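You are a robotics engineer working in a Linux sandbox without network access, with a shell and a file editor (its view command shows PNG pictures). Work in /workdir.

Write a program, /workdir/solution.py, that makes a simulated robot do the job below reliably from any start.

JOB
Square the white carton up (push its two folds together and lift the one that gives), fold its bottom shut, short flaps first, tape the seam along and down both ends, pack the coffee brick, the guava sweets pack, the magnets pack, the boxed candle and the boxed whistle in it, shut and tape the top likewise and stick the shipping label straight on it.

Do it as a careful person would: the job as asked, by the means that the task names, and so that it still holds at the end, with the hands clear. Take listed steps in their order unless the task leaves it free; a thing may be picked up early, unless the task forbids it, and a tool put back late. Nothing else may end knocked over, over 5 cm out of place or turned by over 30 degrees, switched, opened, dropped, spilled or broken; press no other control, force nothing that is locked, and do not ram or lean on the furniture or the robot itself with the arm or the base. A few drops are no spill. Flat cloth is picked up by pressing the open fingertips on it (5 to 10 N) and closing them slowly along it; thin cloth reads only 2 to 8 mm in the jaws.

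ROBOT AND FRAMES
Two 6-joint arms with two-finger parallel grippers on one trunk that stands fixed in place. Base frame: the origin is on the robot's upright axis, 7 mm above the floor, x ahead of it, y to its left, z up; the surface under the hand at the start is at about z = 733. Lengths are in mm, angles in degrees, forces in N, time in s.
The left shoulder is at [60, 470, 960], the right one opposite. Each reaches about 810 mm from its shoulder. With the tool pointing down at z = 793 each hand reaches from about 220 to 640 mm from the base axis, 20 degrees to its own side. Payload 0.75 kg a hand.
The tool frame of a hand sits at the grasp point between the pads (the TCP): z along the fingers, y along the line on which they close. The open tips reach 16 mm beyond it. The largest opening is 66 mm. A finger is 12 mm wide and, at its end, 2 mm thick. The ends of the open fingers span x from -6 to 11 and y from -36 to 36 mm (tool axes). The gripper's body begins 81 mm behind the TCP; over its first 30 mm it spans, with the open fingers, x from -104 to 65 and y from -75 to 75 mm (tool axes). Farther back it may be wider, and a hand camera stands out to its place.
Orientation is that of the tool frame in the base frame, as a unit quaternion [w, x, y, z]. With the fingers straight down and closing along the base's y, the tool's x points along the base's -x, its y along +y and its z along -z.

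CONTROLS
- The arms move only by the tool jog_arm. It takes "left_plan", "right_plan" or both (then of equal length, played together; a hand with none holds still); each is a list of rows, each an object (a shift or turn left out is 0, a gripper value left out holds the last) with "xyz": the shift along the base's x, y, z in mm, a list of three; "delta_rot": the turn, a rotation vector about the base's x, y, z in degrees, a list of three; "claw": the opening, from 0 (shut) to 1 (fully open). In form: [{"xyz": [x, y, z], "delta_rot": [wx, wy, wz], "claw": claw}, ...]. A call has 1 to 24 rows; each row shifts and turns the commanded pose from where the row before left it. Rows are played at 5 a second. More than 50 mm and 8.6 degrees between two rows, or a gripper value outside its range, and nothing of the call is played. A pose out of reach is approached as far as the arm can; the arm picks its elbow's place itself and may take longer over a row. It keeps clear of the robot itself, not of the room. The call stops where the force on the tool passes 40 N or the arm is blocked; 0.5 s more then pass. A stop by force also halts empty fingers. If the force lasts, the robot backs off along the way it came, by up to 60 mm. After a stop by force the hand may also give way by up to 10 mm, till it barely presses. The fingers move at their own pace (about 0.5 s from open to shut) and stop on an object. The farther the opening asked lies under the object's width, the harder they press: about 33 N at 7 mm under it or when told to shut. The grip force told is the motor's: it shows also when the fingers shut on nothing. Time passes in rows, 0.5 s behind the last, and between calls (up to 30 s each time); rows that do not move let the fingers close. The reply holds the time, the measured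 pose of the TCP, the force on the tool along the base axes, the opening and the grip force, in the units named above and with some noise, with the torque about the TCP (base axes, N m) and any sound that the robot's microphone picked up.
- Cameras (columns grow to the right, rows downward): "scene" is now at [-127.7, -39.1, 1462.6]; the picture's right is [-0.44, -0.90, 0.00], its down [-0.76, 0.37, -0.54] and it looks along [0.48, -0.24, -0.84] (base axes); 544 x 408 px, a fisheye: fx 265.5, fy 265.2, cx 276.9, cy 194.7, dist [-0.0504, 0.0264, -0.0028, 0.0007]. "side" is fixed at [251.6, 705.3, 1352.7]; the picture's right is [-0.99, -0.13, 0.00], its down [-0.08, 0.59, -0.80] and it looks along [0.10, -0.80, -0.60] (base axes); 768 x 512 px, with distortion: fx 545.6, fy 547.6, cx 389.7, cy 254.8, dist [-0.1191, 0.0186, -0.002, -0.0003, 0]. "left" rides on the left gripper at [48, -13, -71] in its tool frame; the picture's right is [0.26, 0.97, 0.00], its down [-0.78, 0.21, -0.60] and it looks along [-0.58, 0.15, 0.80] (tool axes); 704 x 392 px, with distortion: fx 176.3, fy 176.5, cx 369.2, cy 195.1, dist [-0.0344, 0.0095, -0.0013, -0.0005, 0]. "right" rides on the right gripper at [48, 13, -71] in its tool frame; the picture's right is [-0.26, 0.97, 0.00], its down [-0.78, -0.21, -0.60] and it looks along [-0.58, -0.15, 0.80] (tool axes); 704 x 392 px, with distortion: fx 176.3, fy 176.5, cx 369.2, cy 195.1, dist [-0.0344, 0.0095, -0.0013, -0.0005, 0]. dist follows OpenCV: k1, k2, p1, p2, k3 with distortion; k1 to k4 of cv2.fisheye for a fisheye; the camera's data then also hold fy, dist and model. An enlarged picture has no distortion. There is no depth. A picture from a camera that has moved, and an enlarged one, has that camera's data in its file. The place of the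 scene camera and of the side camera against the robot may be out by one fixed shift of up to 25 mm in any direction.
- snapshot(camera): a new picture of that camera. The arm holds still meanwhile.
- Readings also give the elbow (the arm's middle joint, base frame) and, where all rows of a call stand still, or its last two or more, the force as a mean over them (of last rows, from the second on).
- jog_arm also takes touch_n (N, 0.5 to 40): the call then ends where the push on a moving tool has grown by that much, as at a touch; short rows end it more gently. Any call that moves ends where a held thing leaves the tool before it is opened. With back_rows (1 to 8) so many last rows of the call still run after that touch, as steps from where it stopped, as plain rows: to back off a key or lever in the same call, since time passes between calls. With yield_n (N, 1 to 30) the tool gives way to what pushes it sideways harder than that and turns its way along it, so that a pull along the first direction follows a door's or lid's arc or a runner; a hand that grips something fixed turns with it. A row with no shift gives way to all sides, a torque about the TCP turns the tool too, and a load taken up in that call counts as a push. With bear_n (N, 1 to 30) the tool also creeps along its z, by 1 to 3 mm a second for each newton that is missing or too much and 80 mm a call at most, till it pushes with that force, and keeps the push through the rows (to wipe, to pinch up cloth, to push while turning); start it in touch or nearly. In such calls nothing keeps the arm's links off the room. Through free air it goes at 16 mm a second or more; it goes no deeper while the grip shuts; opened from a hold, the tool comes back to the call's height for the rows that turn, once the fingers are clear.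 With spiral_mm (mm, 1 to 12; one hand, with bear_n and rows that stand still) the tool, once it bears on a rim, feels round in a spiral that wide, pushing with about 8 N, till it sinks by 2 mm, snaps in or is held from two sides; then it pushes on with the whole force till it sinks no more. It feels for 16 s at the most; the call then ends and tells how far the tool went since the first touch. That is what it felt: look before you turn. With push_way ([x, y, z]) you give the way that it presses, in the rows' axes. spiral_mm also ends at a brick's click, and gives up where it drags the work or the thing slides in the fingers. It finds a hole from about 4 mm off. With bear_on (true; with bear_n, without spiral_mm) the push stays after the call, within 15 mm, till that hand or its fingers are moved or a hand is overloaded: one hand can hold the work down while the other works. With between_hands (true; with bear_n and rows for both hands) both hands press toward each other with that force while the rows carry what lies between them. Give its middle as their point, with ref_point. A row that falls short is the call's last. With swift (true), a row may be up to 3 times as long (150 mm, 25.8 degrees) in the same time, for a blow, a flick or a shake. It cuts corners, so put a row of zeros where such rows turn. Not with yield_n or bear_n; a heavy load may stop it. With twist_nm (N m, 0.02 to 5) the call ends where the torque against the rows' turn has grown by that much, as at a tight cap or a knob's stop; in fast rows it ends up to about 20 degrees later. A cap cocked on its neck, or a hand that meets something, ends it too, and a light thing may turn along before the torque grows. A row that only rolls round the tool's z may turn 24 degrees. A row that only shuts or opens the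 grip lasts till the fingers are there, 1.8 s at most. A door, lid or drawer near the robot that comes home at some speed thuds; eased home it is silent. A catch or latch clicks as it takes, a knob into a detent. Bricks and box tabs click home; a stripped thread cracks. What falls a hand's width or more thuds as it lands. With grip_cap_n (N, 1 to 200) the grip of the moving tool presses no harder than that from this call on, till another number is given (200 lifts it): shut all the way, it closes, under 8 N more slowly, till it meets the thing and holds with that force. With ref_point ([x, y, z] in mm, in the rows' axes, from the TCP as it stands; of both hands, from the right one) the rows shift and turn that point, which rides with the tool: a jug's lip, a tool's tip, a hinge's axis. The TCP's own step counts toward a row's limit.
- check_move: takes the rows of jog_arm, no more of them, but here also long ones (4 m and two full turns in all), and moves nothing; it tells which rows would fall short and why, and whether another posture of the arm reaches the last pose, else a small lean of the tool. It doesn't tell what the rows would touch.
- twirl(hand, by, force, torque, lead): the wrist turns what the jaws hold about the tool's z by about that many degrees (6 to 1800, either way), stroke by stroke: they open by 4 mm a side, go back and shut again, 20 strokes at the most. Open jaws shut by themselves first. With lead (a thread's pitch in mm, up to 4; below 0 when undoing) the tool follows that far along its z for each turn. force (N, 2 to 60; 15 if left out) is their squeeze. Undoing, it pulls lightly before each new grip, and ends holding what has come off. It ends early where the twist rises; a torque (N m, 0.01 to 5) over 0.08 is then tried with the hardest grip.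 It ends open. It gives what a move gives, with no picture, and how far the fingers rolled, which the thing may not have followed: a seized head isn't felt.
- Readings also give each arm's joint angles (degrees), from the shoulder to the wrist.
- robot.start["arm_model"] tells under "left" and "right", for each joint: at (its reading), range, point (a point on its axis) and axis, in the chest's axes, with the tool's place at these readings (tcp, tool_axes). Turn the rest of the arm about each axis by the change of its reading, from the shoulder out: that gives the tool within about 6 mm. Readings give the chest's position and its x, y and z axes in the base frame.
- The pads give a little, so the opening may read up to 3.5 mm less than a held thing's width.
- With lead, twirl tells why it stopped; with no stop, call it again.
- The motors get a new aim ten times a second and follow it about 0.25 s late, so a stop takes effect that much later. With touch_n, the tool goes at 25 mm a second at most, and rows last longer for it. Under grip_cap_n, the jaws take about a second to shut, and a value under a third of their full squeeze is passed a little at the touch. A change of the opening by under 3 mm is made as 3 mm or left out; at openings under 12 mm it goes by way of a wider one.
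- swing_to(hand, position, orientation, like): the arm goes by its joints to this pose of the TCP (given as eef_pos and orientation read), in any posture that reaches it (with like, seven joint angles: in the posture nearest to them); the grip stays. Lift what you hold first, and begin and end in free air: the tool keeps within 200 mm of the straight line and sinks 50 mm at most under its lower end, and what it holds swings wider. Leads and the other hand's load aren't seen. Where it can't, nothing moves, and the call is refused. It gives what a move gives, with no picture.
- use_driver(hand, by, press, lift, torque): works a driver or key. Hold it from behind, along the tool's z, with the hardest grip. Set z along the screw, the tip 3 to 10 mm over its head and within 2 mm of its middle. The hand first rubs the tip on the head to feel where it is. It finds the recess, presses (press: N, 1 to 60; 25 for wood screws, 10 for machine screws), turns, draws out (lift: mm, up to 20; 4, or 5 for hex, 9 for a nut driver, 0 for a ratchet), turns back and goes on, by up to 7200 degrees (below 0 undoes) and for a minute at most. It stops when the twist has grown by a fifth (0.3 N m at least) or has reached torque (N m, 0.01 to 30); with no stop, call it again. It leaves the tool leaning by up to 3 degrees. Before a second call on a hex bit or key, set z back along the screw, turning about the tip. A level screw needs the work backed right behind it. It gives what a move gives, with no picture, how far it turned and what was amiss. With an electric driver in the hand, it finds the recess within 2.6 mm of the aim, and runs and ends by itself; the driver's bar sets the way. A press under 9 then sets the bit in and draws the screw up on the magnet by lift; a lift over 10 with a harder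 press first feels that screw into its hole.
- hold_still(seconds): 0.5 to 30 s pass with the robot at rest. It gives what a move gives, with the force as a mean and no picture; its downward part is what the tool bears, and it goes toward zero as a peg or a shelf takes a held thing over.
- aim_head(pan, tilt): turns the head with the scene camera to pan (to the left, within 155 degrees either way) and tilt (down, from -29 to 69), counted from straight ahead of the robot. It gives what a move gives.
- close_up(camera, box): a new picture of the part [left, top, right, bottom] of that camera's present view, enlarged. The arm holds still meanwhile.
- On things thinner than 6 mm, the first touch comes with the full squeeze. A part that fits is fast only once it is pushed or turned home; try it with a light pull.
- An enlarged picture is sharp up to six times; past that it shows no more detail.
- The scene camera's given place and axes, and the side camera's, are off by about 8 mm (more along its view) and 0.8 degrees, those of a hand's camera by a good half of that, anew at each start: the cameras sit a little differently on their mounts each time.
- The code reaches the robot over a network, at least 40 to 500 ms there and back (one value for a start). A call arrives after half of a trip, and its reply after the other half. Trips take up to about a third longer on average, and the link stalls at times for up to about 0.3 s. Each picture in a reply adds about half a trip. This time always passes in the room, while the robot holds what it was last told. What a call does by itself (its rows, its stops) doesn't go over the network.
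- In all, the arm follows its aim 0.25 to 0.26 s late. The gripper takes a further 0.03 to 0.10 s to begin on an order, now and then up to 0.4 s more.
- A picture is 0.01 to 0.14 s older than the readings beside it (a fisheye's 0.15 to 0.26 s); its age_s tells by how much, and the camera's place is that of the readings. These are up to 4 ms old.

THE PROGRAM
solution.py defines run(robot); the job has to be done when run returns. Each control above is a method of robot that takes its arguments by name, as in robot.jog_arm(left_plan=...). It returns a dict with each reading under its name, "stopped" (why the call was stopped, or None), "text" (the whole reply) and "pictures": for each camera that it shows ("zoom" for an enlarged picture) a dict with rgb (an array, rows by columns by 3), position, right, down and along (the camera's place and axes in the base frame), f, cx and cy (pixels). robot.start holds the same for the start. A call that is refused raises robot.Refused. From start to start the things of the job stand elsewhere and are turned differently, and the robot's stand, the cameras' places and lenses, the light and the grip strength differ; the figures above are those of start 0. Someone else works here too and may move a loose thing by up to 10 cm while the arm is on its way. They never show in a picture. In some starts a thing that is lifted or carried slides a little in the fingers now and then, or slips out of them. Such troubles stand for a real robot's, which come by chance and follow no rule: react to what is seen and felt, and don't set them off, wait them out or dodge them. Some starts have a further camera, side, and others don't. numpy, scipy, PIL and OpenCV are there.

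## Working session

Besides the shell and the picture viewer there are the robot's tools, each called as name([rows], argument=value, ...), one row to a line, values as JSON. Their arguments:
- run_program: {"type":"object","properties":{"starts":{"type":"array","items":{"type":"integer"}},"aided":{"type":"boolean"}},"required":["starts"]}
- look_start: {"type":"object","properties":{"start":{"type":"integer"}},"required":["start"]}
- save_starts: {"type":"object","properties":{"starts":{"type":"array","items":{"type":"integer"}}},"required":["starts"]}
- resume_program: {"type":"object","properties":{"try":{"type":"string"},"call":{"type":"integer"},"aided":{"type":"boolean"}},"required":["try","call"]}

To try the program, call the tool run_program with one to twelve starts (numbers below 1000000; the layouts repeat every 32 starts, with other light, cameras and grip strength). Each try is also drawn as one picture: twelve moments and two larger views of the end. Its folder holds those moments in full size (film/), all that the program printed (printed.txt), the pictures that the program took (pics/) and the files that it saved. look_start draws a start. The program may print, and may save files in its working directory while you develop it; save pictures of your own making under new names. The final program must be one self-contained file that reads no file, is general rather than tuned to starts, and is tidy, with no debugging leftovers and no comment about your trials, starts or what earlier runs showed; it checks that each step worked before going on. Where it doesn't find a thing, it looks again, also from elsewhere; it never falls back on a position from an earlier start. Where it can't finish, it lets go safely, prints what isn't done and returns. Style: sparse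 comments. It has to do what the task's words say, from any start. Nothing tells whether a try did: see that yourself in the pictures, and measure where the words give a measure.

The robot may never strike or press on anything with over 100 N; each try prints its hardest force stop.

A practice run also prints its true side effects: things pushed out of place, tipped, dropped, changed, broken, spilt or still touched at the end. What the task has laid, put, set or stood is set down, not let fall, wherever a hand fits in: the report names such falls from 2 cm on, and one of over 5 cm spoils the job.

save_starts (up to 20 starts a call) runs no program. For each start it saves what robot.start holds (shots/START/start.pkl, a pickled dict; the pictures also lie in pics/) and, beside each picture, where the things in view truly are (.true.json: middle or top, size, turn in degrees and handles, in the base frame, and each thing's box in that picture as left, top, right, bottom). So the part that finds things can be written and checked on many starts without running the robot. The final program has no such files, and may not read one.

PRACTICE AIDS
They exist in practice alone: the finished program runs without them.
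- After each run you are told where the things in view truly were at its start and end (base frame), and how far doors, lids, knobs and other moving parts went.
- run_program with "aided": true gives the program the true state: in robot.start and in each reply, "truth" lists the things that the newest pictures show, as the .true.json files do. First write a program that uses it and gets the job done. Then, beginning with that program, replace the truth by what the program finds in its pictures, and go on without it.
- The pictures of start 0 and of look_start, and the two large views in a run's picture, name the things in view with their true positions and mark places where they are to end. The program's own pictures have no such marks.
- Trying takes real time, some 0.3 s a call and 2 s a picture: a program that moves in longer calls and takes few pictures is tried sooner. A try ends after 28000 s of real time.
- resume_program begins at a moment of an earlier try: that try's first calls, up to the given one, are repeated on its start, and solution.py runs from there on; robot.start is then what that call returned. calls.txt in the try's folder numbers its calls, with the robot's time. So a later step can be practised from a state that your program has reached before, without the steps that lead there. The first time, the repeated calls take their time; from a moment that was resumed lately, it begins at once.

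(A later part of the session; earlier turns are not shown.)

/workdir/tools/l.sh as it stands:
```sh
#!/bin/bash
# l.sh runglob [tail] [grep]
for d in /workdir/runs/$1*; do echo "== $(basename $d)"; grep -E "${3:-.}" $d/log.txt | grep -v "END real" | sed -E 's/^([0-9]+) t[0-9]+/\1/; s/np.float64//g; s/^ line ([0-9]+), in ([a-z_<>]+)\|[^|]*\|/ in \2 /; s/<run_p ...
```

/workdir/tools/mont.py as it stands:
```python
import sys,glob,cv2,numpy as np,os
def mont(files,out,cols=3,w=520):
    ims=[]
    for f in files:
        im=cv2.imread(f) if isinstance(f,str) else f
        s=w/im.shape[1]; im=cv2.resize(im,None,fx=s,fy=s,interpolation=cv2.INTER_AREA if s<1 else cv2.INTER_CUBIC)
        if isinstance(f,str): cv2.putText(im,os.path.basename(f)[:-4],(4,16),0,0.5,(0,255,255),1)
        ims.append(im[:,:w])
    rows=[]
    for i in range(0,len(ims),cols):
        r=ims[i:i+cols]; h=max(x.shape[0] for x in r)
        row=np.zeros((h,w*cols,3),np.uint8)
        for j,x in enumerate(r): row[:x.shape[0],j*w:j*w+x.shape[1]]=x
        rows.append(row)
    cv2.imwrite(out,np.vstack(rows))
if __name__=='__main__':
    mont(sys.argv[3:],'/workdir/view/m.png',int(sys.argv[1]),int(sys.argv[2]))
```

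run_program(starts=[34,44,52,33,35,37,45,49,53,57], aided=true)

```text
start 34: the program ran to its end; ended at 1362 s after 673 calls; force stops 0; side effects: none; picture: runs/091_start34/film.png
truly, at the start (base frame, mm): white carton middle [453.0, -2.0, 750.0], turned -112.0 degrees; coffee brick middle [497.0, 361.0, 766.0], turned -21.0 degrees; white carton inside top [412.0, 15.0, 836.0], turned -112.0 degrees; guava sweets pack middle [556.0, 197.0, 763.0], turned -33.0 degrees; magnets pack middle [701.0, 251.0, 760.0], turned 147.0 degrees; boxed candle middle [618.0, -65.0, 767.0], turned -140.0 degrees; boxed whistle middle [673.0, 162.0, 765.0], turned -53.0 degrees; shipping label middle [642.0, -284.0, 823.0], turned -108.0 degrees; red tape gun middle [490.0, -462.0, 777.0], turned 10.0 degrees; white carton left bottom flap middle [383.0, 64.0, 756.0], turned to 0.0 degrees (shut 90.0, open 0.0); white carton front bottom flap middle [366.0, 33.0, 750.0], turned to 0.0 degrees (shut 90.0, open 0.0); white carton left wall middle [466.0, 31.0, 756.0], turned to 2.0 degrees (shut 90.0, open 0.0)
truly, at the end (base frame, mm): white carton middle [490.0, -27.0, 800.0], turned -73.0 degrees; coffee brick middle [426.0, 10.0, 773.0], turned -74.0 degrees; white carton inside top [407.0, -51.0, 756.0], turned -73.0 degrees; guava sweets pack middle [459.0, -95.0, 770.0], turned 104.0 degrees; magnets pack middle [428.0, 10.0, 803.0], turned -66.0 degrees; boxed candle middle [359.0, -9.0, 774.0], turned -78.0 degrees; boxed whistle middle [386.0, -96.0, 772.0], turned -72.0 degrees; shipping label middle [368.0, -62.0, 853.0], turned 17.0 degrees; red tape gun middle [486.0, -467.0, 777.0], turned 11.0 degrees
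truly, parts that move: white carton left bottom flap turns from 90 (shut) to 0 (open) degrees: 0 at the start, 0 to 94.4 on the way, 89.7 at the end; white carton front bottom flap turns from 90 (shut) to 0 (open) degrees: 0 at the start, -2.4 to 90.3 on the way, 90 at the end; white carton left wall turns from 90 (shut) to 0 (open) degrees: 2 at the start, 2 to 97.1 on the way, 88.4 at the end; white carton right top flap turns from 90 (shut) to 0 (open) degrees: -0 at the start, -1.9 to 121.9 on the way, 90 at the end; white carton right wall turns from 90 (shut) to 0 (open) degrees: 2 at the start, 2 to 91 on the way, 88.4 at the end; white carton back top flap turns from 90 (shut) to 0 (open) degrees: 0 at the start, -2.7 to 90.3 on the way, 90.2 at the end; white carton back wall turns from 90 (shut) to 0 (open) degrees: 178 at the start, 82.9 to 178 on the way, 91.6 at the end; white carton back bottom flap turns from 90 (shut) to 0 (open) degrees: 0 at the start, -1.1 to 90.3 on the way, 90 at the end

start 44: the program ran to its end; ended at 2117 s after 953 calls; force stops 0; side effects: none; picture: runs/091_start44/film.png
truly, at the start (base frame, mm): white carton middle [340.0, -211.0, 740.0], turned -110.0 degrees; coffee brick middle [266.0, 66.0, 756.0], turned -103.0 degrees; white carton inside top [298.0, -196.0, 827.0], turned -110.0 degrees; guava sweets pack middle [370.0, 64.0, 753.0], turned 152.0 degrees; magnets pack middle [504.0, 181.0, 750.0], turned -166.0 degrees; boxed candle middle [518.0, 39.0, 757.0], turned 136.0 degrees; boxed whistle middle [536.0, -272.0, 755.0], turned -9.0 degrees; shipping label middle [441.0, -425.0, 813.0], turned -114.0 degrees; white carton left bottom flap middle [268.0, -147.0, 747.0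], turned to 0.0 degrees (shut 90.0, open 0.0); label feeder middle [465.0, -435.0, 776.0], turned -114.0 degrees; white carton back top flap middle [371.0, -403.0, 750.0], turned to 0.0 degrees (shut 90.0, open 0.0); white carton left wall middle [352.0, -178.0, 747.0], turned to 2.0 degrees (shut 90.0, open 0.0); white carton back wall middle [282.0, -371.0, 750.0], turned to 178.0 degrees (shut 90.0, open 0.0); white carton front bottom flap middle [252.0, -179.0, 740.0], turned to 0.0 degrees (shut 90.0, open 0.0); white carton front top flap middle [429.0, -243.0, 740.0], turned to 0.0 degrees (shut 90.0, open 0.0); white carton left top flap middle [437.0, -209.0, 747.0], turned to 0.0 degrees (shut 90.0, open 0.0)
truly, at the end (base frame, mm): white carton middle [399.0, -77.0, 791.0], turned -68.0 degrees; coffee brick middle [336.0, -41.0, 763.0], turned 115.0 degrees; white carton inside top [319.0, -109.0, 746.0], turned -68.0 degrees; guava sweets pack middle [371.0, -149.0, 760.0], turned -69.0 degrees; magnets pack middle [335.0, -45.0, 793.0], turned 113.0 degrees; boxed candle middle [268.0, -74.0, 764.0], turned 111.0 degrees; boxed whistle middle [301.0, -162.0, 762.0], turned -67.0 degrees; shipping label middle [441.0, -425.0, 813.0], turned -114.0 degrees; red tape gun middle [307.0, -616.0, 767.0], turned 11.0 degrees; label feeder middle [465.0, -435.0, 776.0], turned -114.0 degrees; white carton right top flap middle [348.0, -186.0, 837.0], turned to 90.0 degrees (shut 90.0, open 0.0); white carton right wall middle [366.0, -225.0, 791.0], turned to 87.7 degrees (shut 90.0, open 0.0); white carton back top flap middle [281.0, -132.0, 841.0], turned to 90.1 degrees (shut 90.0, open 0.0); white carton left top flap middle [292.0, -39.0, 837.0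], turned to 90.0 degrees (shut 90.0, open 0.0); white carton left wall middle [274.0, 0.0, 791.0], turned to 87.7 degrees (shut 90.0, open 0.0)
truly, parts that move: white carton left bottom flap turns from 90 (shut) to 0 (open) degrees: 0 at the start, 0 to 93.8 on the way, 89.7 at the end; white carton back top flap turns from 90 (shut) to 0 (open) degrees: 0 at the start, -0.3 to 90.3 on the way, 90.1 at the end; white carton left wall turns from 90 (shut) to 0 (open) degrees: 2 at the start, 2 to 96.9 on the way, 87.7 at the end; white carton back wall turns from 90 (shut) to 0 (open) degrees: 178 at the start, 83.1 to 178 on the way, 92.3 at the end; white carton front bottom flap turns from 90 (shut) to 0 (open) degrees: 0 at the start, -2.3 to 90.3 on the way, 90 at the end; white carton front top flap turns from 90 (shut) to 0 (open) degrees: 0 at the start, -0.7 to 90.3 on the way, 90.3 at the end; white carton left top flap turns from 90 (shut) to 0 (open) degrees: 0 at the start, 0 to 95.7 on the way, 90 at the end; white carton back bottom flap turns from 90 (shut) to 0 (open) degrees: 0 at the start, -1 to 90.3 on the way, 90 at the end
Failed('the tape does not cover the seam and both ends')

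start 52: the program ran to its end; ended at 2408 s after 1168 calls; force stops 1, the hardest at 40 N; side effects: none; picture: runs/091_start52/film.png
truly, at the start (base frame, mm): white carton middle [378.0, 31.0, 748.0], turned -87.0 degrees; coffee brick middle [221.0, 313.0, 765.0], turned -93.0 degrees; white carton inside top [333.0, 28.0, 835.0], turned -87.0 degrees; guava sweets pack middle [391.0, 402.0, 762.0], turned 105.0 degrees; magnets pack middle [347.0, 297.0, 759.0], turned -7.0 degrees; boxed candle middle [566.0, 318.0, 766.0], turned -45.0 degrees; boxed whistle middle [580.0, 218.0, 764.0], turned -71.0 degrees; shipping label middle [600.0, -158.0, 822.0], turned -68.0 degrees; white carton left wall middle [376.0, 66.0, 755.0], turned to 2.0 degrees (shut 90.0, open 0.0); white carton front bottom flap middle [284.0, 26.0, 748.0], turned to 0.0 degrees (shut 90.0, open 0.0); white carton left bottom flap middle [286.0, 61.0, 755.0], turned to 0.0 degrees (shut 90.0, open 0.0); white carton back wall middle [387.0, -139.0, 758.0], turned to 178.0 degrees (shut 90.0, open 0.0); white carton back bottom flap middle [293.0, -144.0, 758.0], turned to 0.0 degrees (shut 90.0, open 0.0); white carton front top flap middle [472.0, 36.0, 748.0], turned to 0.0 degrees (shut 90.0, open 0.0); white carton left top flap middle [466.0, 71.0, 755.0], turned to 0.0 degrees (shut 90.0, open 0.0); white carton back top flap middle [481.0, -134.0, 758.0], turned to 0.0 degrees (shut 90.0, open 0.0)
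truly, at the end (base frame, mm): white carton middle [416.0, -81.0, 799.0], turned -71.0 degrees; coffee brick middle [354.0, -44.0, 772.0], turned 110.0 degrees; white carton inside top [335.0, -109.0, 754.0], turned -71.0 degrees; guava sweets pack middle [386.0, -151.0, 769.0], turned 111.0 degrees; magnets pack middle [352.0, -47.0, 802.0], turned -71.0 degrees; boxed candle middle [282.0, -71.0, 773.0], turned -74.0 degrees; boxed whistle middle [318.0, -161.0, 771.0], turned -70.0 degrees; shipping label middle [600.0, -158.0, 822.0], turned -68.0 degrees; white carton right top flap middle [360.0, -187.0, 846.0], turned to 90.0 degrees (shut 90.0, open 0.0); white carton right wall middle [376.0, -227.0, 799.0], turned to 87.7 degrees (shut 90.0, open 0.0); red tape gun middle [485.0, -358.0, 776.0], turned -6.0 degrees; white carton left wall middle [295.0, 3.0, 799.0], turned to 87.7 degrees (shut 90.0, open 0.0); white carton left top flap middle [311.0, -38.0, 846.0], turned to 90.0 degrees (shut 90.0, open 0.0); white carton back top flap middle [296.0, -130.0, 849.0], turned to 90.2 degrees (shut 90.0, open 0.0)
truly, parts that move: white carton left wall turns from 90 (shut) to 0 (open) degrees: 2 at the start, 2 to 94.8 on the way, 87.7 at the end; white carton front bottom flap turns from 90 (shut) to 0 (open) degrees: 0 at the start, -2.4 to 90.3 on the way, 90 at the end; white carton left bottom flap turns from 90 (shut) to 0 (open) degrees: 0 at the start, 0 to 94.6 on the way, 89.7 at the end; white carton back wall turns from 90 (shut) to 0 (open) degrees: 178 at the start, 85.2 to 178 on the way, 92.3 at the end; white carton back bottom flap turns from 90 (shut) to 0 (open) degrees: 0 at the start, -1 to 90.3 on the way, 90 at the end; white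 carton front top flap turns from 90 (shut) to 0 (open) degrees: 0 at the start, -1.9 to 90.3 on the way, 90.3 at the end; white carton left top flap turns from 90 (shut) to 0 (open) degrees: 0 at the start, 0 to 93.6 on the way, 90 at the end; white carton back top flap turns from 90 (shut) to 0 (open) degrees: 0 at the start, -0.6 to 90.3 on the way, 90.2 at the end
Failed('the tape does not cover the seam and both ends')

start 33: the program ran to its end; ended at 646 s after 365 calls; force stops 0; side effects: none; picture: runs/091_start33/film.png
truly, at the start (base frame, mm): white carton middle [433.0, -7.0, 744.0], turned -100.0 degrees; coffee brick middle [365.0, 309.0, 761.0], turned -56.0 degrees; white carton inside top [389.0, 1.0, 831.0], turned -100.0 degrees; guava sweets pack middle [524.0, 325.0, 758.0], turned 149.0 degrees; magnets pack middle [521.0, 165.0, 755.0], turned 177.0 degrees; boxed candle middle [633.0, 269.0, 762.0], turned 73.0 degrees; boxed whistle middle [641.0, 83.0, 760.0], turned -138.0 degrees; shipping label middle [708.0, -240.0, 818.0], turned -105.0 degrees; white carton back bottom flap middle [311.0, -158.0, 754.0], turned to 0.0 degrees (shut 90.0, open 0.0); white carton back wall middle [404.0, -174.0, 754.0], turned to 178.0 degrees (shut 90.0, open 0.0); white carton front bottom flap middle [340.0, 9.0, 744.0], turned to 0.0 degrees (shut 90.0, open 0.0); white carton left bottom flap middle [350.0, 43.0, 751.0], turned to 0.0 degrees (shut 90.0, open 0.0); white carton back top flap middle [496.0, -190.0, 754.0], turned to 0.0 degrees (shut 90.0, open 0.0); white carton left wall middle [438.0, 28.0, 751.0], turned to 2.0 degrees (shut 90.0, open 0.0); white carton front top flap middle [525.0, -22.0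, 744.0], turned to 0.0 degrees (shut 90.0, open 0.0); white carton left top flap middle [527.0, 13.0, 751.0], turned to 0.0 degrees (shut 90.0, open 0.0)
truly, at the end (base frame, mm): white carton middle [252.0, -181.0, 879.0], turned -75.0 degrees; coffee brick middle [365.0, 309.0, 761.0], turned -56.0 degrees; white carton inside top [336.0, -159.0, 924.0], turned -75.0 degrees; guava sweets pack middle [524.0, 326.0, 758.0], turned 149.0 degrees; magnets pack middle [483.0, 292.0, 773.0], turned -106.0 degrees; boxed candle middle [633.0, 269.0, 762.0], turned 73.0 degrees; boxed whistle middle [641.0, 83.0, 760.0], turned -138.0 degrees; shipping label middle [708.0, -240.0, 818.0], turned -105.0 degrees; white carton right bottom flap middle [359.0, -237.0, 927.0], turned to 88.9 degrees (shut 90.0, open 0.0); white carton right wall middle [368.0, -279.0, 879.0], turned to 87.7 degrees (shut 90.0, open 0.0); white carton front bottom flap middle [285.0, -172.0, 956.0], turned to 51.9 degrees (shut 90.0, open 0.0); red tape gun middle [417.0, -628.0, 784.0], turned 85.0 degrees; white carton back bottom flap middle [388.0, -151.0, 956.0], turned to 52.2 degrees (shut 90.0, open 0.0); white carton right top flap middle [368.0, -280.0, 789.0], turned to -0.5 degrees (shut 90.0, open 0.0); white carton back wall middle [421.0, -142.0, 879.0], turned to 92.3 degrees (shut 90.0, open 0.0); white carton left bottom flap middle [315.0, -86.0, 927.0], turned to 88.9 degrees (shut 90.0, open 0.0)
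truly, parts that move: white carton back bottom flap turns from 90 (shut) to 0 (open) degrees: 0 at the start, -1 to 90.1 on the way, 52.2 at the end; white carton back wall turns from 90 (shut) to 0 (open) degrees: 178 at the start, 82.4 to 178 on the way, 92.3 at the end; white carton front bottom flap turns from 90 (shut) to 0 (open) degrees: 0 at the start, -2.1 to 90 on the way, 51.9 at the end; white carton left bottom flap turns from 90 (shut) to 0 (open) degrees: 0 at the start, 0 to 94.9 on the way, 88.9 at the end; white carton back top flap turns from 90 (shut) to 0 (open) degrees: 0 at the start, 0 to 0.9 on the way, 0.8 at the end; white carton left wall turns from 90 (shut) to 0 (open) degrees: 2 at the start, 2 to 97.6 on the way, 87.7 at the end; white carton front top flap turns from 90 (shut) to 0 (open) degrees: 0 at the start, 0 to 0.7 on the way, 0.6 at the end; white carton left top flap turns from 90 (shut) to 0 (open) degrees: 0 at the start, 0 to 0 on the way, 0 at the end
Failed('the tape gun is not to be seen')

start 35: the program ran to its end; ended at 1221 s after 569 calls; force stops 0; side effects: none; picture: runs/091_start35/film.png
truly, at the start (base frame, mm): white carton middle [364.0, 42.0, 749.0], turned -63.0 degrees; coffee brick middle [315.0, 312.0, 765.0], turned -90.0 degrees; white carton inside top [324.0, 22.0, 836.0], turned -63.0 degrees; guava sweets pack middle [433.0, 300.0, 762.0], turned 37.0 degrees; magnets pack middle [547.0, 84.0, 759.0], turned -13.0 degrees; boxed candle middle [627.0, 319.0, 766.0], turned -36.0 degrees; boxed whistle middle [657.0, 166.0, 764.0], turned 179.0 degrees; shipping label middle [671.0, -209.0, 822.0], turned -81.0 degrees; white carton left bottom flap middle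 [268.0, 33.0, 756.0], turned to 0.0 degrees (shut 90.0, open 0.0); white carton front bottom flap middle [280.0, 0.0, 749.0], turned to 0.0 degrees (shut 90.0, open 0.0); white carton left wall middle [348.0, 73.0, 756.0], turned to 2.0 degrees (shut 90.0, open 0.0); white carton back bottom flap middle [356.0, -152.0, 759.0], turned to 0.0 degrees (shut 90.0, open 0.0); white carton back wall middle [440.0, -110.0, 759.0], turned to 178.0 degrees (shut 90.0, open 0.0); white carton left top flap middle [428.0, 114.0, 756.0], turned to 0.0 degrees (shut 90.0, open 0.0); white carton front top flap middle [447.0, 84.0, 749.0], turned to 0.0 degrees (shut 90.0, open 0.0); white carton back top flap middle [524.0, -67.0, 759.0], turned to 0.0 degrees (shut 90.0, open 0.0)
truly, at the end (base frame, mm): white carton middle [245.0, -166.0, 884.0], turned -68.0 degrees; coffee brick middle [315.0, 312.0, 765.0], turned -90.0 degrees; white carton inside top [325.0, -133.0, 928.0], turned -68.0 degrees; guava sweets pack middle [433.0, 300.0, 762.0], turned 37.0 degrees; magnets pack middle [327.0, 430.0, 759.0], turned 165.0 degrees; boxed candle middle [627.0, 319.0, 766.0], turned -36.0 degrees; boxed whistle middle [657.0, 166.0, 764.0], turned 179.0 degrees; shipping label middle [671.0, -209.0, 822.0], turned -81.0 degrees; white carton right wall middle [373.0, -249.0, 884.0], turned to 87.7 degrees (shut 90.0, open 0.0); white carton right bottom flap middle [358.0, -209.0, 930.0], turned to 90.0 degrees (shut 90.0, open 0.0); white carton front bottom flap middle [285.0, -150.0, 934.0], turned to 90.2 degrees (shut 90.0, open 0.0); white carton left wall middle [281.0, -23.0, 884.0], turned to 87.7 degrees (shut 90.0, open 0.0); red tape gun middle [425.0, -325.0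, 776.0], turned 9.0 degrees; white carton right top flap middle [372.0, -249.0, 794.0], turned to -0.0 degrees (shut 90.0, open 0.0); white carton back bottom flap middle [368.0, -123.0, 934.0], turned to 90.3 degrees (shut 90.0, open 0.0); white carton left bottom flap middle [296.0, -64.0, 930.0], turned to 90.0 degrees (shut 90.0, open 0.0)
truly, parts that move: white carton left bottom flap turns from 90 (shut) to 0 (open) degrees: 0 at the start, 0 to 94.6 on the way, 90 at the end; white carton front bottom flap turns from 90 (shut) to 0 (open) degrees: 0 at the start, -2.3 to 90.3 on the way, 90.2 at the end; white carton left wall turns from 90 (shut) to 0 (open) degrees: 2 at the start, 2 to 95.3 on the way, 87.7 at the end; white carton back bottom flap turns from 90 (shut) to 0 (open) degrees: 0 at the start, -1.1 to 90.3 on the way, 90.3 at the end; white carton back wall turns from 90 (shut) to 0 (open) degrees: 178 at the start, 84.7 to 178 on the way, 92.3 at the end; white carton left top flap turns from 90 (shut) to 0 (open) degrees: 0 at the start, 0 to 0 on the way, 0 at the end; white carton front top flap turns from 90 (shut) to 0 (open) degrees: 0 at the start, -0.4 to 1.5 on the way, 1.4 at the end; white carton back top flap turns from 90 (shut) to 0 (open) degrees: 0 at the start, -0.6 to 2.4 on the way, -0.6 at the end
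Failed('the tape does not cover the seam and both ends')

start 37: the program ran to its end; ended at 978 s after 496 calls; force stops 0; side effects: none; picture: runs/091_start37/film.png
truly, at the start (base frame, mm): white carton middle [432.0, 76.0, 734.0], turned -104.0 degrees; coffee brick middle [257.0, 254.0, 750.0], turned -72.0 degrees; white carton inside top [389.0, 87.0, 821.0], turned -104.0 degrees; guava sweets pack middle [354.0, 299.0, 747.0], turned -85.0 degrees; magnets pack middle [448.0, 320.0, 744.0], turned 92.0 degrees; boxed candle middle [555.0, 293.0, 751.0], turned -5.0 degrees; boxed whistle middle [655.0, 120.0, 749.0], turned 178.0 degrees; shipping label middle [657.0, -150.0, 807.0], turned -63.0 degrees; white carton back bottom flap middle [301.0, -67.0, 744.0], turned to 0.0 degrees (shut 90.0, open 0.0); white carton right bottom flap middle [297.0, -102.0, 737.0], turned to -0.0 degrees (shut 90.0, open 0.0); white carton back wall middle [392.0, -89.0, 744.0], turned to 178.0 degrees (shut 90.0, open 0.0); white carton left wall middle [441.0, 110.0, 741.0], turned to 2.0 degrees (shut 90.0, open 0.0); white carton left bottom flap middle [353.0, 131.0, 741.0], turned to 0.0 degrees (shut 90.0, open 0.0); white carton right wall middle [384.0, -123.0, 737.0], turned to 2.0 degrees (shut 90.0, open 0.0); white carton left top flap middle [528.0, 89.0, 741.0], turned to 0.0 degrees (shut 90.0, open 0.0); white carton front bottom flap middle [341.0, 98.0, 734.0], turned to 0.0 degrees (shut 90.0, open 0.0)
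truly, at the end (base frame, mm): white carton middle [330.0, -185.0, 869.0], turned -45.0 degrees; coffee brick middle [257.0, 254.0, 750.0], turned -72.0 degrees; white carton inside top [391.0, -124.0, 913.0], turned -45.0 degrees; guava sweets pack middle [354.0, 299.0, 747.0], turned -85.0 degrees; magnets pack middle [448.0, 320.0, 744.0], turned 92.0 degrees; boxed candle middle [555.0, 293.0, 751.0], turned -5.0 degrees; boxed whistle middle [655.0, 120.0, 749.0], turned 178.0 degrees; shipping label middle [657.0, -150.0, 807.0], turned -63.0 degrees; white carton front bottom flap middle [360.0, -155.0, 919.0], turned to 90.1 degrees (shut 90.0, open 0.0); white carton right bottom flap middle [450.0, -180.0, 915.0], turned to 89.9 degrees (shut 90.0, open 0.0); white carton right wall middle [480.0, -211.0, 869.0], turned to 87.7 degrees (shut 90.0, open 0.0); white carton left wall middle [306.0, -40.0, 869.0], turned to 87.7 degrees (shut 90.0, open 0.0); white carton left bottom flap middle [336.0, -72.0, 915.0], turned to 89.9 degrees (shut 90.0, open 0.0); red tape gun middle [522.0, -416.0, 761.0], turned 18.0 degrees
truly, parts that move: white carton back bottom flap turns from 90 (shut) to 0 (open) degrees: 0 at the start, -0.7 to 90.3 on the way, 90.2 at the end; white carton right bottom flap turns from 90 (shut) to 0 (open) degrees: -0 at the start, -0.2 to 124.9 on the way, 89.9 at the end; white carton back wall turns from 90 (shut) to 0 (open) degrees: 178 at the start, 86.9 to 178 on the way, 92.3 at the end; white carton left wall turns from 90 (shut) to 0 (open) degrees: 2 at the start, 2 to 93.1 on the way, 87.7 at the end; white carton left bottom flap turns from 90 (shut) to 0 (open) degrees: 0 at the start, 0 to 93.5 on the way, 89.9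 at the end; white carton right wall turns from 90 (shut) to 0 (open) degrees: 2 at the start, 2 to 93.1 on the way, 87.7 at the end; white carton left top flap turns from 90 (shut) to 0 (open) degrees: 0 at the start, 0 to 0 on the way, 0 at the end; white carton front bottom flap turns from 90 (shut) to 0 (open) degrees: 0 at the start, -5.6 to 90.3 on the way, 90.1 at the end
Failed('the tape does not cover the seam and both ends')

start 45: the program ran to its end; ended at 1220 s after 623 calls; force stops 0; side effects: none; picture: runs/091_start45/film.png
truly, at the start (base frame, mm): white carton middle [338.0, 54.0, 751.0], turned -94.0 degrees; coffee brick middle [377.0, 244.0, 767.0], turned -154.0 degrees; white carton inside top [294.0, 57.0, 837.0], turned -94.0 degrees; guava sweets pack middle [368.0, 372.0, 764.0], turned -53.0 degrees; magnets pack middle [590.0, 253.0, 761.0], turned -165.0 degrees; boxed candle middle [551.0, 155.0, 768.0], turned 152.0 degrees; boxed whistle middle [566.0, 63.0, 766.0], turned -109.0 degrees; shipping label middle [537.0, -185.0, 824.0], turned -94.0 degrees; white carton back wall middle [327.0, -115.0, 761.0], turned to 178.0 degrees (shut 90.0, open 0.0); white carton back top flap middle [420.0, -122.0, 761.0], turned to 0.0 degrees (shut 90.0, open 0.0); white carton front top flap middle [432.0, 48.0, 751.0], turned to 0.0 degrees (shut 90.0, open 0.0); white carton left wall middle [341.0, 89.0, 758.0], turned to 2.0 degrees (shut 90.0, open 0.0); white carton back bottom flap middle [233.0, -109.0, 761.0], turned to 0.0 degrees (shut 90.0, open 0.0); white carton left top flap middle [431.0, 83.0, 758.0], turned to 0.0 degrees (shut 90.0, open 0.0); white carton front bottom flap middle [245.0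, 61.0, 751.0], turned to 0.0 degrees (shut 90.0, open 0.0); white carton left bottom flap middle [251.0, 95.0, 758.0], turned to 0.0 degrees (shut 90.0, open 0.0)
truly, at the end (base frame, mm): white carton middle [235.0, -144.0, 885.0], turned -67.0 degrees; coffee brick middle [281.0, 460.0, 767.0], turned 180.0 degrees; white carton inside top [315.0, -110.0, 930.0], turned -67.0 degrees; guava sweets pack middle [368.0, 372.0, 764.0], turned -53.0 degrees; magnets pack middle [590.0, 253.0, 761.0], turned -165.0 degrees; boxed candle middle [401.0, 477.0, 768.0], turned 0.0 degrees; boxed whistle middle [566.0, 63.0, 766.0], turned -109.0 degrees; shipping label middle [537.0, -185.0, 824.0], turned -94.0 degrees; white carton right wall middle [364.0, -225.0, 885.0], turned to 87.7 degrees (shut 90.0, open 0.0); white carton right bottom flap middle [348.0, -184.0, 932.0], turned to 90.0 degrees (shut 90.0, open 0.0); red tape gun middle [353.0, -379.0, 778.0], turned 6.0 degrees; white carton left wall middle [268.0, -1.0, 885.0], turned to 87.7 degrees (shut 90.0, open 0.0); white carton left bottom flap middle [284.0, -41.0, 932.0], turned to 90.0 degrees (shut 90.0, open 0.0); white carton front bottom flap middle [275.0, -127.0, 936.0], turned to 90.1 degrees (shut 90.0, open 0.0); white carton right top flap middle [364.0, -225.0, 796.0], turned to -0.0 degrees (shut 90.0, open 0.0); white carton back bottom flap middle [357.0, -99.0, 936.0], turned to 90.3 degrees (shut 90.0, open 0.0)
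truly, parts that move: white carton back wall turns from 90 (shut) to 0 (open) degrees: 178 at the start, 82 to 178 on the way, 92.3 at the end; white carton back top flap turns from 90 (shut) to 0 (open) degrees: 0 at the start, -0.4 to 1.7 on the way, 0 at the end; white carton front top flap turns from 90 (shut) to 0 (open) degrees: 0 at the start, 0 to 1.5 on the way, 1.3 at the end; white carton left wall turns from 90 (shut) to 0 (open) degrees: 2 at the start, 2 to 98 on the way, 87.7 at the end; white carton back bottom flap turns from 90 (shut) to 0 (open) degrees: 0 at the start, -1.3 to 90.3 on the way, 90.3 at the end; white carton left top flap turns from 90 (shut) to 0 (open) degrees: 0 at the start, 0 to 0 on the way, 0 at the end; white carton front bottom flap turns from 90 (shut) to 0 (open) degrees: 0 at the start, -2.6 to 90.3 on the way, 90.1 at the end; white carton left bottom flap turns from 90 (shut) to 0 (open) degrees: 0 at the start, 0 to 91.6 on the way, 90 at the end
Failed('the tape does not cover the seam and both ends')

start 49: the program ran to its end; ended at 862 s after 415 calls; force stops 2, the hardest at 49 N; side effects: none; picture: runs/091_start49/film.png
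truly, at the start (base frame, mm): white carton middle [360.0, 6.0, 744.0], turned -86.0 degrees; coffee brick middle [354.0, 302.0, 760.0], turned -94.0 degrees; white carton inside top [315.0, 3.0, 831.0], turned -86.0 degrees; guava sweets pack middle [429.0, 219.0, 757.0], turned -113.0 degrees; magnets pack middle [564.0, 157.0, 754.0], turned 87.0 degrees; boxed candle middle [565.0, 302.0, 761.0], turned -95.0 degrees; boxed whistle middle [592.0, 27.0, 759.0], turned 121.0 degrees; shipping label middle [558.0, -275.0, 817.0], turned -82.0 degrees; white carton back wall middle [370.0, -164.0, 754.0], turned to 178.0 degrees (shut 90.0, open 0.0); white carton left wall middle [358.0, 41.0, 751.0], turned to 2.0 degrees (shut 90.0, open 0.0); white carton front bottom flap middle [266.0, 0.0, 744.0], turned to 0.0 degrees (shut 90.0, open 0.0); white carton left bottom flap middle [268.0, 35.0, 751.0], turned to 0.0 degrees (shut 90.0, open 0.0); white carton back bottom flap middle [277.0, -170.0, 754.0], turned to 0.0 degrees (shut 90.0, open 0.0); white carton front top flap middle [453.0, 11.0, 744.0], turned to 0.0 degrees (shut 90.0, open 0.0); white carton left top flap middle [447.0, 46.0, 751.0], turned to 0.0 degrees (shut 90.0, open 0.0); white carton back top flap middle [464.0, -158.0, 754.0], turned to 0.0 degrees (shut 90.0, open 0.0)
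truly, at the end (base frame, mm): white carton middle [258.0, -166.0, 879.0], turned -68.0 degrees; coffee brick middle [354.0, 302.0, 760.0], turned -94.0 degrees; white carton inside top [338.0, -133.0, 923.0], turned -68.0 degrees; guava sweets pack middle [350.0, 429.0, 757.0], turned 165.0 degrees; magnets pack middle [564.0, 157.0, 754.0], turned 87.0 degrees; boxed candle middle [565.0, 302.0, 761.0], turned -95.0 degrees; boxed whistle middle [592.0, 27.0, 759.0], turned 121.0 degrees; shipping label middle [558.0, -275.0, 817.0], turned -82.0 degrees; white carton right bottom flap middle [370.0, -209.0, 925.0], turned to 89.9 degrees (shut 90.0, open 0.0); white carton right wall middle [385.0, -250.0, 879.0], turned to 87.7 degrees (shut 90.0, open 0.0); red tape gun middle [370.0, -468.0, 771.0], turned 6.0 degrees; white carton front bottom flap middle [298.0, -150.0, 929.0], turned to 90.2 degrees (shut 90.0, open 0.0); white carton left wall middle [295.0, -23.0, 879.0], turned to 87.7 degrees (shut 90.0, open 0.0); white carton right top flap middle [385.0, -250.0, 789.0], turned to -0.0 degrees (shut 90.0, open 0.0); white carton left bottom flap middle [309.0, -64.0, 925.0], turned to 89.9 degrees (shut 90.0, open 0.0); white carton back bottom flap middle [381.0, -123.0, 929.0], turned to 90.2 degrees (shut 90.0, open 0.0)
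truly, parts that move: white carton back wall turns from 90 (shut) to 0 (open) degrees: 178 at the start, 82.5 to 178 on the way, 92.3 at the end; white carton left wall turns from 90 (shut) to 0 (open) degrees: 2 at the start, 2 to 97.5 on the way, 87.7 at the end; white carton front bottom flap turns from 90 (shut) to 0 (open) degrees: 0 at the start, -1.9 to 90.3 on the way, 90.2 at the end; white carton left bottom flap turns from 90 (shut) to 0 (open) degrees: 0 at the start, 0 to 93.5 on the way, 89.9 at the end; white carton back bottom flap turns from 90 (shut) to 0 (open) degrees: 0 at the start, -1.4 to 90.3 on the way, 90.2 at the end; white carton front top flap turns from 90 (shut) to 0 (open) degrees: 0 at the start, -1.5 to 0.8 on the way, -0.7 at the end; white carton left top flap turns from 90 (shut) to 0 (open) degrees: 0 at the start, 0 to 0 on the way, 0 at the end; white carton back top flap turns from 90 (shut) to 0 (open) degrees: 0 at the start, 0 to 3.4 on the way, 1.8 at the end
Failed('the tape does not cover the seam and both ends')

start 53: the program ran to its end; ended at 935 s after 486 calls; force stops 0; side effects: order carton back bottom is still touched; order gun is still touched; picture: runs/091_start53/film.png
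truly, at the start (base frame, mm): white carton middle [391.0, 68.0, 749.0], turned -98.0 degrees; coffee brick middle [323.0, 245.0, 765.0], turned 175.0 degrees; white carton inside top [347.0, 75.0, 836.0], turned -98.0 degrees; guava sweets pack middle [274.0, 395.0, 762.0], turned -53.0 degrees; magnets pack middle [401.0, 388.0, 759.0], turned 34.0 degrees; boxed candle middle [526.0, 245.0, 766.0], turned 12.0 degrees; boxed whistle middle [583.0, 33.0, 764.0], turned -5.0 degrees; shipping label middle [589.0, -177.0, 823.0], turned -127.0 degrees; white carton back wall middle [366.0, -100.0, 759.0], turned to 178.0 degrees (shut 90.0, open 0.0); white carton back bottom flap middle [273.0, -86.0, 759.0], turned to 0.0 degrees (shut 90.0, open 0.0); white carton front bottom flap middle [298.0, 82.0, 749.0], turned to 0.0 degrees (shut 90.0, open 0.0); white carton right bottom flap middle [272.0, -121.0, 752.0], turned to -0.0 degrees (shut 90.0, open 0.0); white carton left wall middle [396.0, 103.0, 756.0], turned to 2.0 degrees (shut 90.0, open 0.0); white carton back top flap middle [459.0, -114.0, 759.0], turned to 0.0 degrees (shut 90.0, open 0.0); white carton left bottom flap middle [307.0, 116.0, 756.0], turned to 0.0 degrees (shut 90.0, open 0.0); white carton front top flap middle [484.0, 54.0, 749.0], turned to 0.0 degrees (shut 90.0, open 0.0)
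truly, at the end (base frame, mm): white carton middle [238.0, -136.0, 884.0], turned -73.0 degrees; coffee brick middle [323.0, 245.0, 765.0], turned 175.0 degrees; white carton inside top [321.0, -111.0, 929.0], turned -73.0 degrees; guava sweets pack middle [274.0, 395.0, 762.0], turned -53.0 degrees; magnets pack middle [401.0, 388.0, 759.0], turned 34.0 degrees; boxed candle middle [526.0, 245.0, 766.0], turned 12.0 degrees; boxed whistle middle [583.0, 33.0, 764.0], turned -5.0 degrees; shipping label middle [589.0, -177.0, 823.0], turned -127.0 degrees; white carton left bottom flap middle [298.0, -39.0, 931.0], turned to 90.0 degrees (shut 90.0, open 0.0); red tape gun middle [287.0, -5.0, 1098.0], turned -74.0 degrees; white carton left wall middle [287.0, 3.0, 884.0], turned to 87.7 degrees (shut 90.0, open 0.0); white carton back bottom flap middle [365.0, -105.0, 934.0], turned to 90.3 degrees (shut 90.0, open 0.0); white carton back wall middle [406.0, -92.0, 884.0], turned to 92.3 degrees (shut 90.0, open 0.0); white carton front bottom flap middle [279.0, -123.0, 934.0], turned to 90.2 degrees (shut 90.0, open 0.0); white carton left top flap middle [287.0, 3.0, 794.0], turned to 0.0 degrees (shut 90.0, open 0.0); white carton back top flap middle [404.0, -93.0, 790.0], turned to 3.1 degrees (shut 90.0, open 0.0)
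truly, parts that move: white carton back wall turns from 90 (shut) to 0 (open) degrees: 178 at the start, 84.8 to 178 on the way, 92.3 at the end; white carton back bottom flap turns from 90 (shut) to 0 (open) degrees: 0 at the start, -1.2 to 90.3 on the way, 90.3 at the end; white carton front bottom flap turns from 90 (shut) to 0 (open) degrees: 0 at the start, -2.8 to 90.3 on the way, 90.2 at the end; white carton right bottom flap turns from 90 (shut) to 0 (open) degrees: -0 at the start, -0 to 125 on the way, 90 at the end; white carton left wall turns from 90 (shut) to 0 (open) degrees: 2 at the start, 2 to 95.2 on the way, 87.7 at the end; white carton back top flap turns from 90 (shut) to 0 (open) degrees: 0 at the start, 0 to 5.9 on the way, 3.1 at the end; white carton left bottom flap turns from 90 (shut) to 0 (open) degrees: 0 at the start, 0 to 93.6 on the way, 90 at the end; white carton front top flap turns from 90 (shut) to 0 (open) degrees: 0 at the start, -2.7 to 15.6 on the way, 0.3 at the end
Failed('the right arm does not reach')

start 57: the program ran to its end; ended at 1166 s after 542 calls; force stops 0; side effects: none; picture: runs/091_start57/film.png
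truly, at the start (base frame, mm): white carton middle [395.0, 13.0, 739.0], turned -90.0 degrees; coffee brick middle [256.0, 289.0, 755.0], turned -104.0 degrees; white carton inside top [351.0, 13.0, 825.0], turned -90.0 degrees; guava sweets pack middle [348.0, 287.0, 752.0], turned -90.0 degrees; magnets pack middle [485.0, 209.0, 749.0], turned 142.0 degrees; boxed candle middle [566.0, 366.0, 756.0], turned -109.0 degrees; boxed whistle middle [623.0, 103.0, 754.0], turned -153.0 degrees; shipping label middle [568.0, -212.0, 812.0], turned -81.0 degrees; white carton back bottom flap middle [301.0, -157.0, 748.0], turned to 0.0 degrees (shut 90.0, open 0.0); white carton back wall middle [395.0, -157.0, 748.0], turned to 178.0 degrees (shut 90.0, open 0.0); white carton front bottom flap middle [301.0, 12.0, 739.0], turned to 0.0 degrees (shut 90.0, open 0.0); white carton left bottom flap middle [305.0, 48.0, 745.0], turned to 0.0 degrees (shut 90.0, open 0.0); white carton left wall middle [395.0, 48.0, 745.0], turned to 2.0 degrees (shut 90.0, open 0.0); white carton back top flap middle [489.0, -157.0, 748.0], turned to 0.0 degrees (shut 90.0, open 0.0); white carton front top flap middle [489.0, 13.0, 739.0], turned to 0.0 degrees (shut 90.0, open 0.0); white carton left top flap middle [485.0, 48.0, 745.0], turned to 0.0 degrees (shut 90.0, open 0.0)
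truly, at the end (base frame, mm): white carton middle [269.0, -165.0, 873.0], turned -69.0 degrees; coffee brick middle [256.0, 289.0, 755.0], turned -104.0 degrees; white carton inside top [350.0, -134.0, 918.0], turned -69.0 degrees; guava sweets pack middle [348.0, 287.0, 752.0], turned -90.0 degrees; magnets pack middle [485.0, 209.0, 749.0], turned 142.0 degrees; boxed candle middle [566.0, 366.0, 756.0], turned -109.0 degrees; boxed whistle middle [623.0, 103.0, 754.0], turned -153.0 degrees; shipping label middle [568.0, -212.0, 812.0], turned -81.0 degrees; white carton right bottom flap middle [381.0, -210.0, 920.0], turned to 90.0 degrees (shut 90.0, open 0.0); white carton right wall middle [395.0, -251.0, 873.0], turned to 87.7 degrees (shut 90.0, open 0.0); white carton front bottom flap middle [310.0, -150.0, 924.0], turned to 90.1 degrees (shut 90.0, open 0.0); white carton left wall middle [308.0, -23.0, 873.0], turned to 87.7 degrees (shut 90.0, open 0.0); white carton right top flap middle [395.0, -251.0, 783.0], turned to -0.0 degrees (shut 90.0, open 0.0); red tape gun middle [501.0, -412.0, 766.0], turned -8.0 degrees; white carton back bottom flap middle [393.0, -125.0, 924.0], turned to 90.3 degrees (shut 90.0, open 0.0); white carton left bottom flap middle [322.0, -64.0, 920.0], turned to 90.0 degrees (shut 90.0, open 0.0)
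truly, parts that move: white carton back bottom flap turns from 90 (shut) to 0 (open) degrees: 0 at the start, -1.5 to 90.3 on the way, 90.3 at the end; white carton back wall turns from 90 (shut) to 0 (open) degrees: 178 at the start, 83.9 to 178 on the way, 92.3 at the end; white carton front bottom flap turns from 90 (shut) to 0 (open) degrees: 0 at the start, -2.5 to 90.3 on the way, 90.1 at the end; white carton left bottom flap turns from 90 (shut) to 0 (open) degrees: 0 at the start, 0 to 92.2 on the way, 90 at the end; white carton left wall turns from 90 (shut) to 0 (open) degrees: 2 at the start, 2 to 96.1 on the way, 87.7 at the end; white carton back top flap turns from 90 (shut) to 0 (open) degrees: 0 at the start, 0 to 2.7 on the way, 1.7 at the end; white carton front top flap turns from 90 (shut) to 0 (open) degrees: 0 at the start, -1 to 0.9 on the way, -0.2 at the end; white carton left top flap turns from 90 (shut) to 0 (open) degrees: 0 at the start, 0 to 0 on the way, 0 at the end
Failed('the tape does not cover the seam and both ends')
```

```bash
cd /workdir && tools/l.sh 091 3 " tape \(" && python3 tools/mont.py 2 800 $(for s in 35 37 45 49 57 44 52 53; do ls runs/091_start$s/v_*_tape.jpg | tail -1; done)
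```

```text
== 091_start33
== 091_start34
290 tape (99 99 99 99 99 99 98 99 99 99)
611 tape (99 99 99 99 99 99 99 99 99 99)
== 091_start35
356 tape (99 99 99 99 99 99 99 99 13 33)
464 tape (99 99 99 99 99 99 99 99 10 28)
569 tape (99 99 99 99 99 99 99 99 3 19)
== 091_start37
260 tape (68 99 99 99 99 99 99 99 54 70)
369 tape (99 99 99 99 99 99 66 31 99 99)
496 tape (99 99 99 99 99 99 0 0 99 99)
== 091_start44
479 tape (99 99 99 99 99 68 99 99 99 99)
855 tape (99 99 99 99 99 45 99 99 99 99)
953 tape (99 99 99 99 99 54 99 99 99 99)
== 091_start45
398 tape (99 99 99 99 99 99 99 99 8 26)
512 tape (99 99 99 99 99 99 99 99 9 19)
623 tape (99 99 99 99 99 99 99 99 10 26)
== 091_start49
283 tape (99 99 99 99 99 99 99 99 4 1)
415 tape (99 99 99 99 99 99 99 99 3 12)
== 091_start52
957 tape (51 99 99 99 99 99 99 99 99 99)
1062 tape (45 98 99 99 99 99 99 99 99 99)
1168 tape (39 97 99 99 99 99 99 99 99 99)
== 091_start53
275 tape (99 99 99 99 99 99 99 99 26 4)
385 tape (99 99 99 99 99 99 99 99 40 40)
== 091_start57
331 tape (75 99 99 99 99 99 99 99 49 35)
438 tape (72 99 99 99 99 99 99 99 29 16)
542 tape (64 99 99 99 99 99 99 99 49 45)
```

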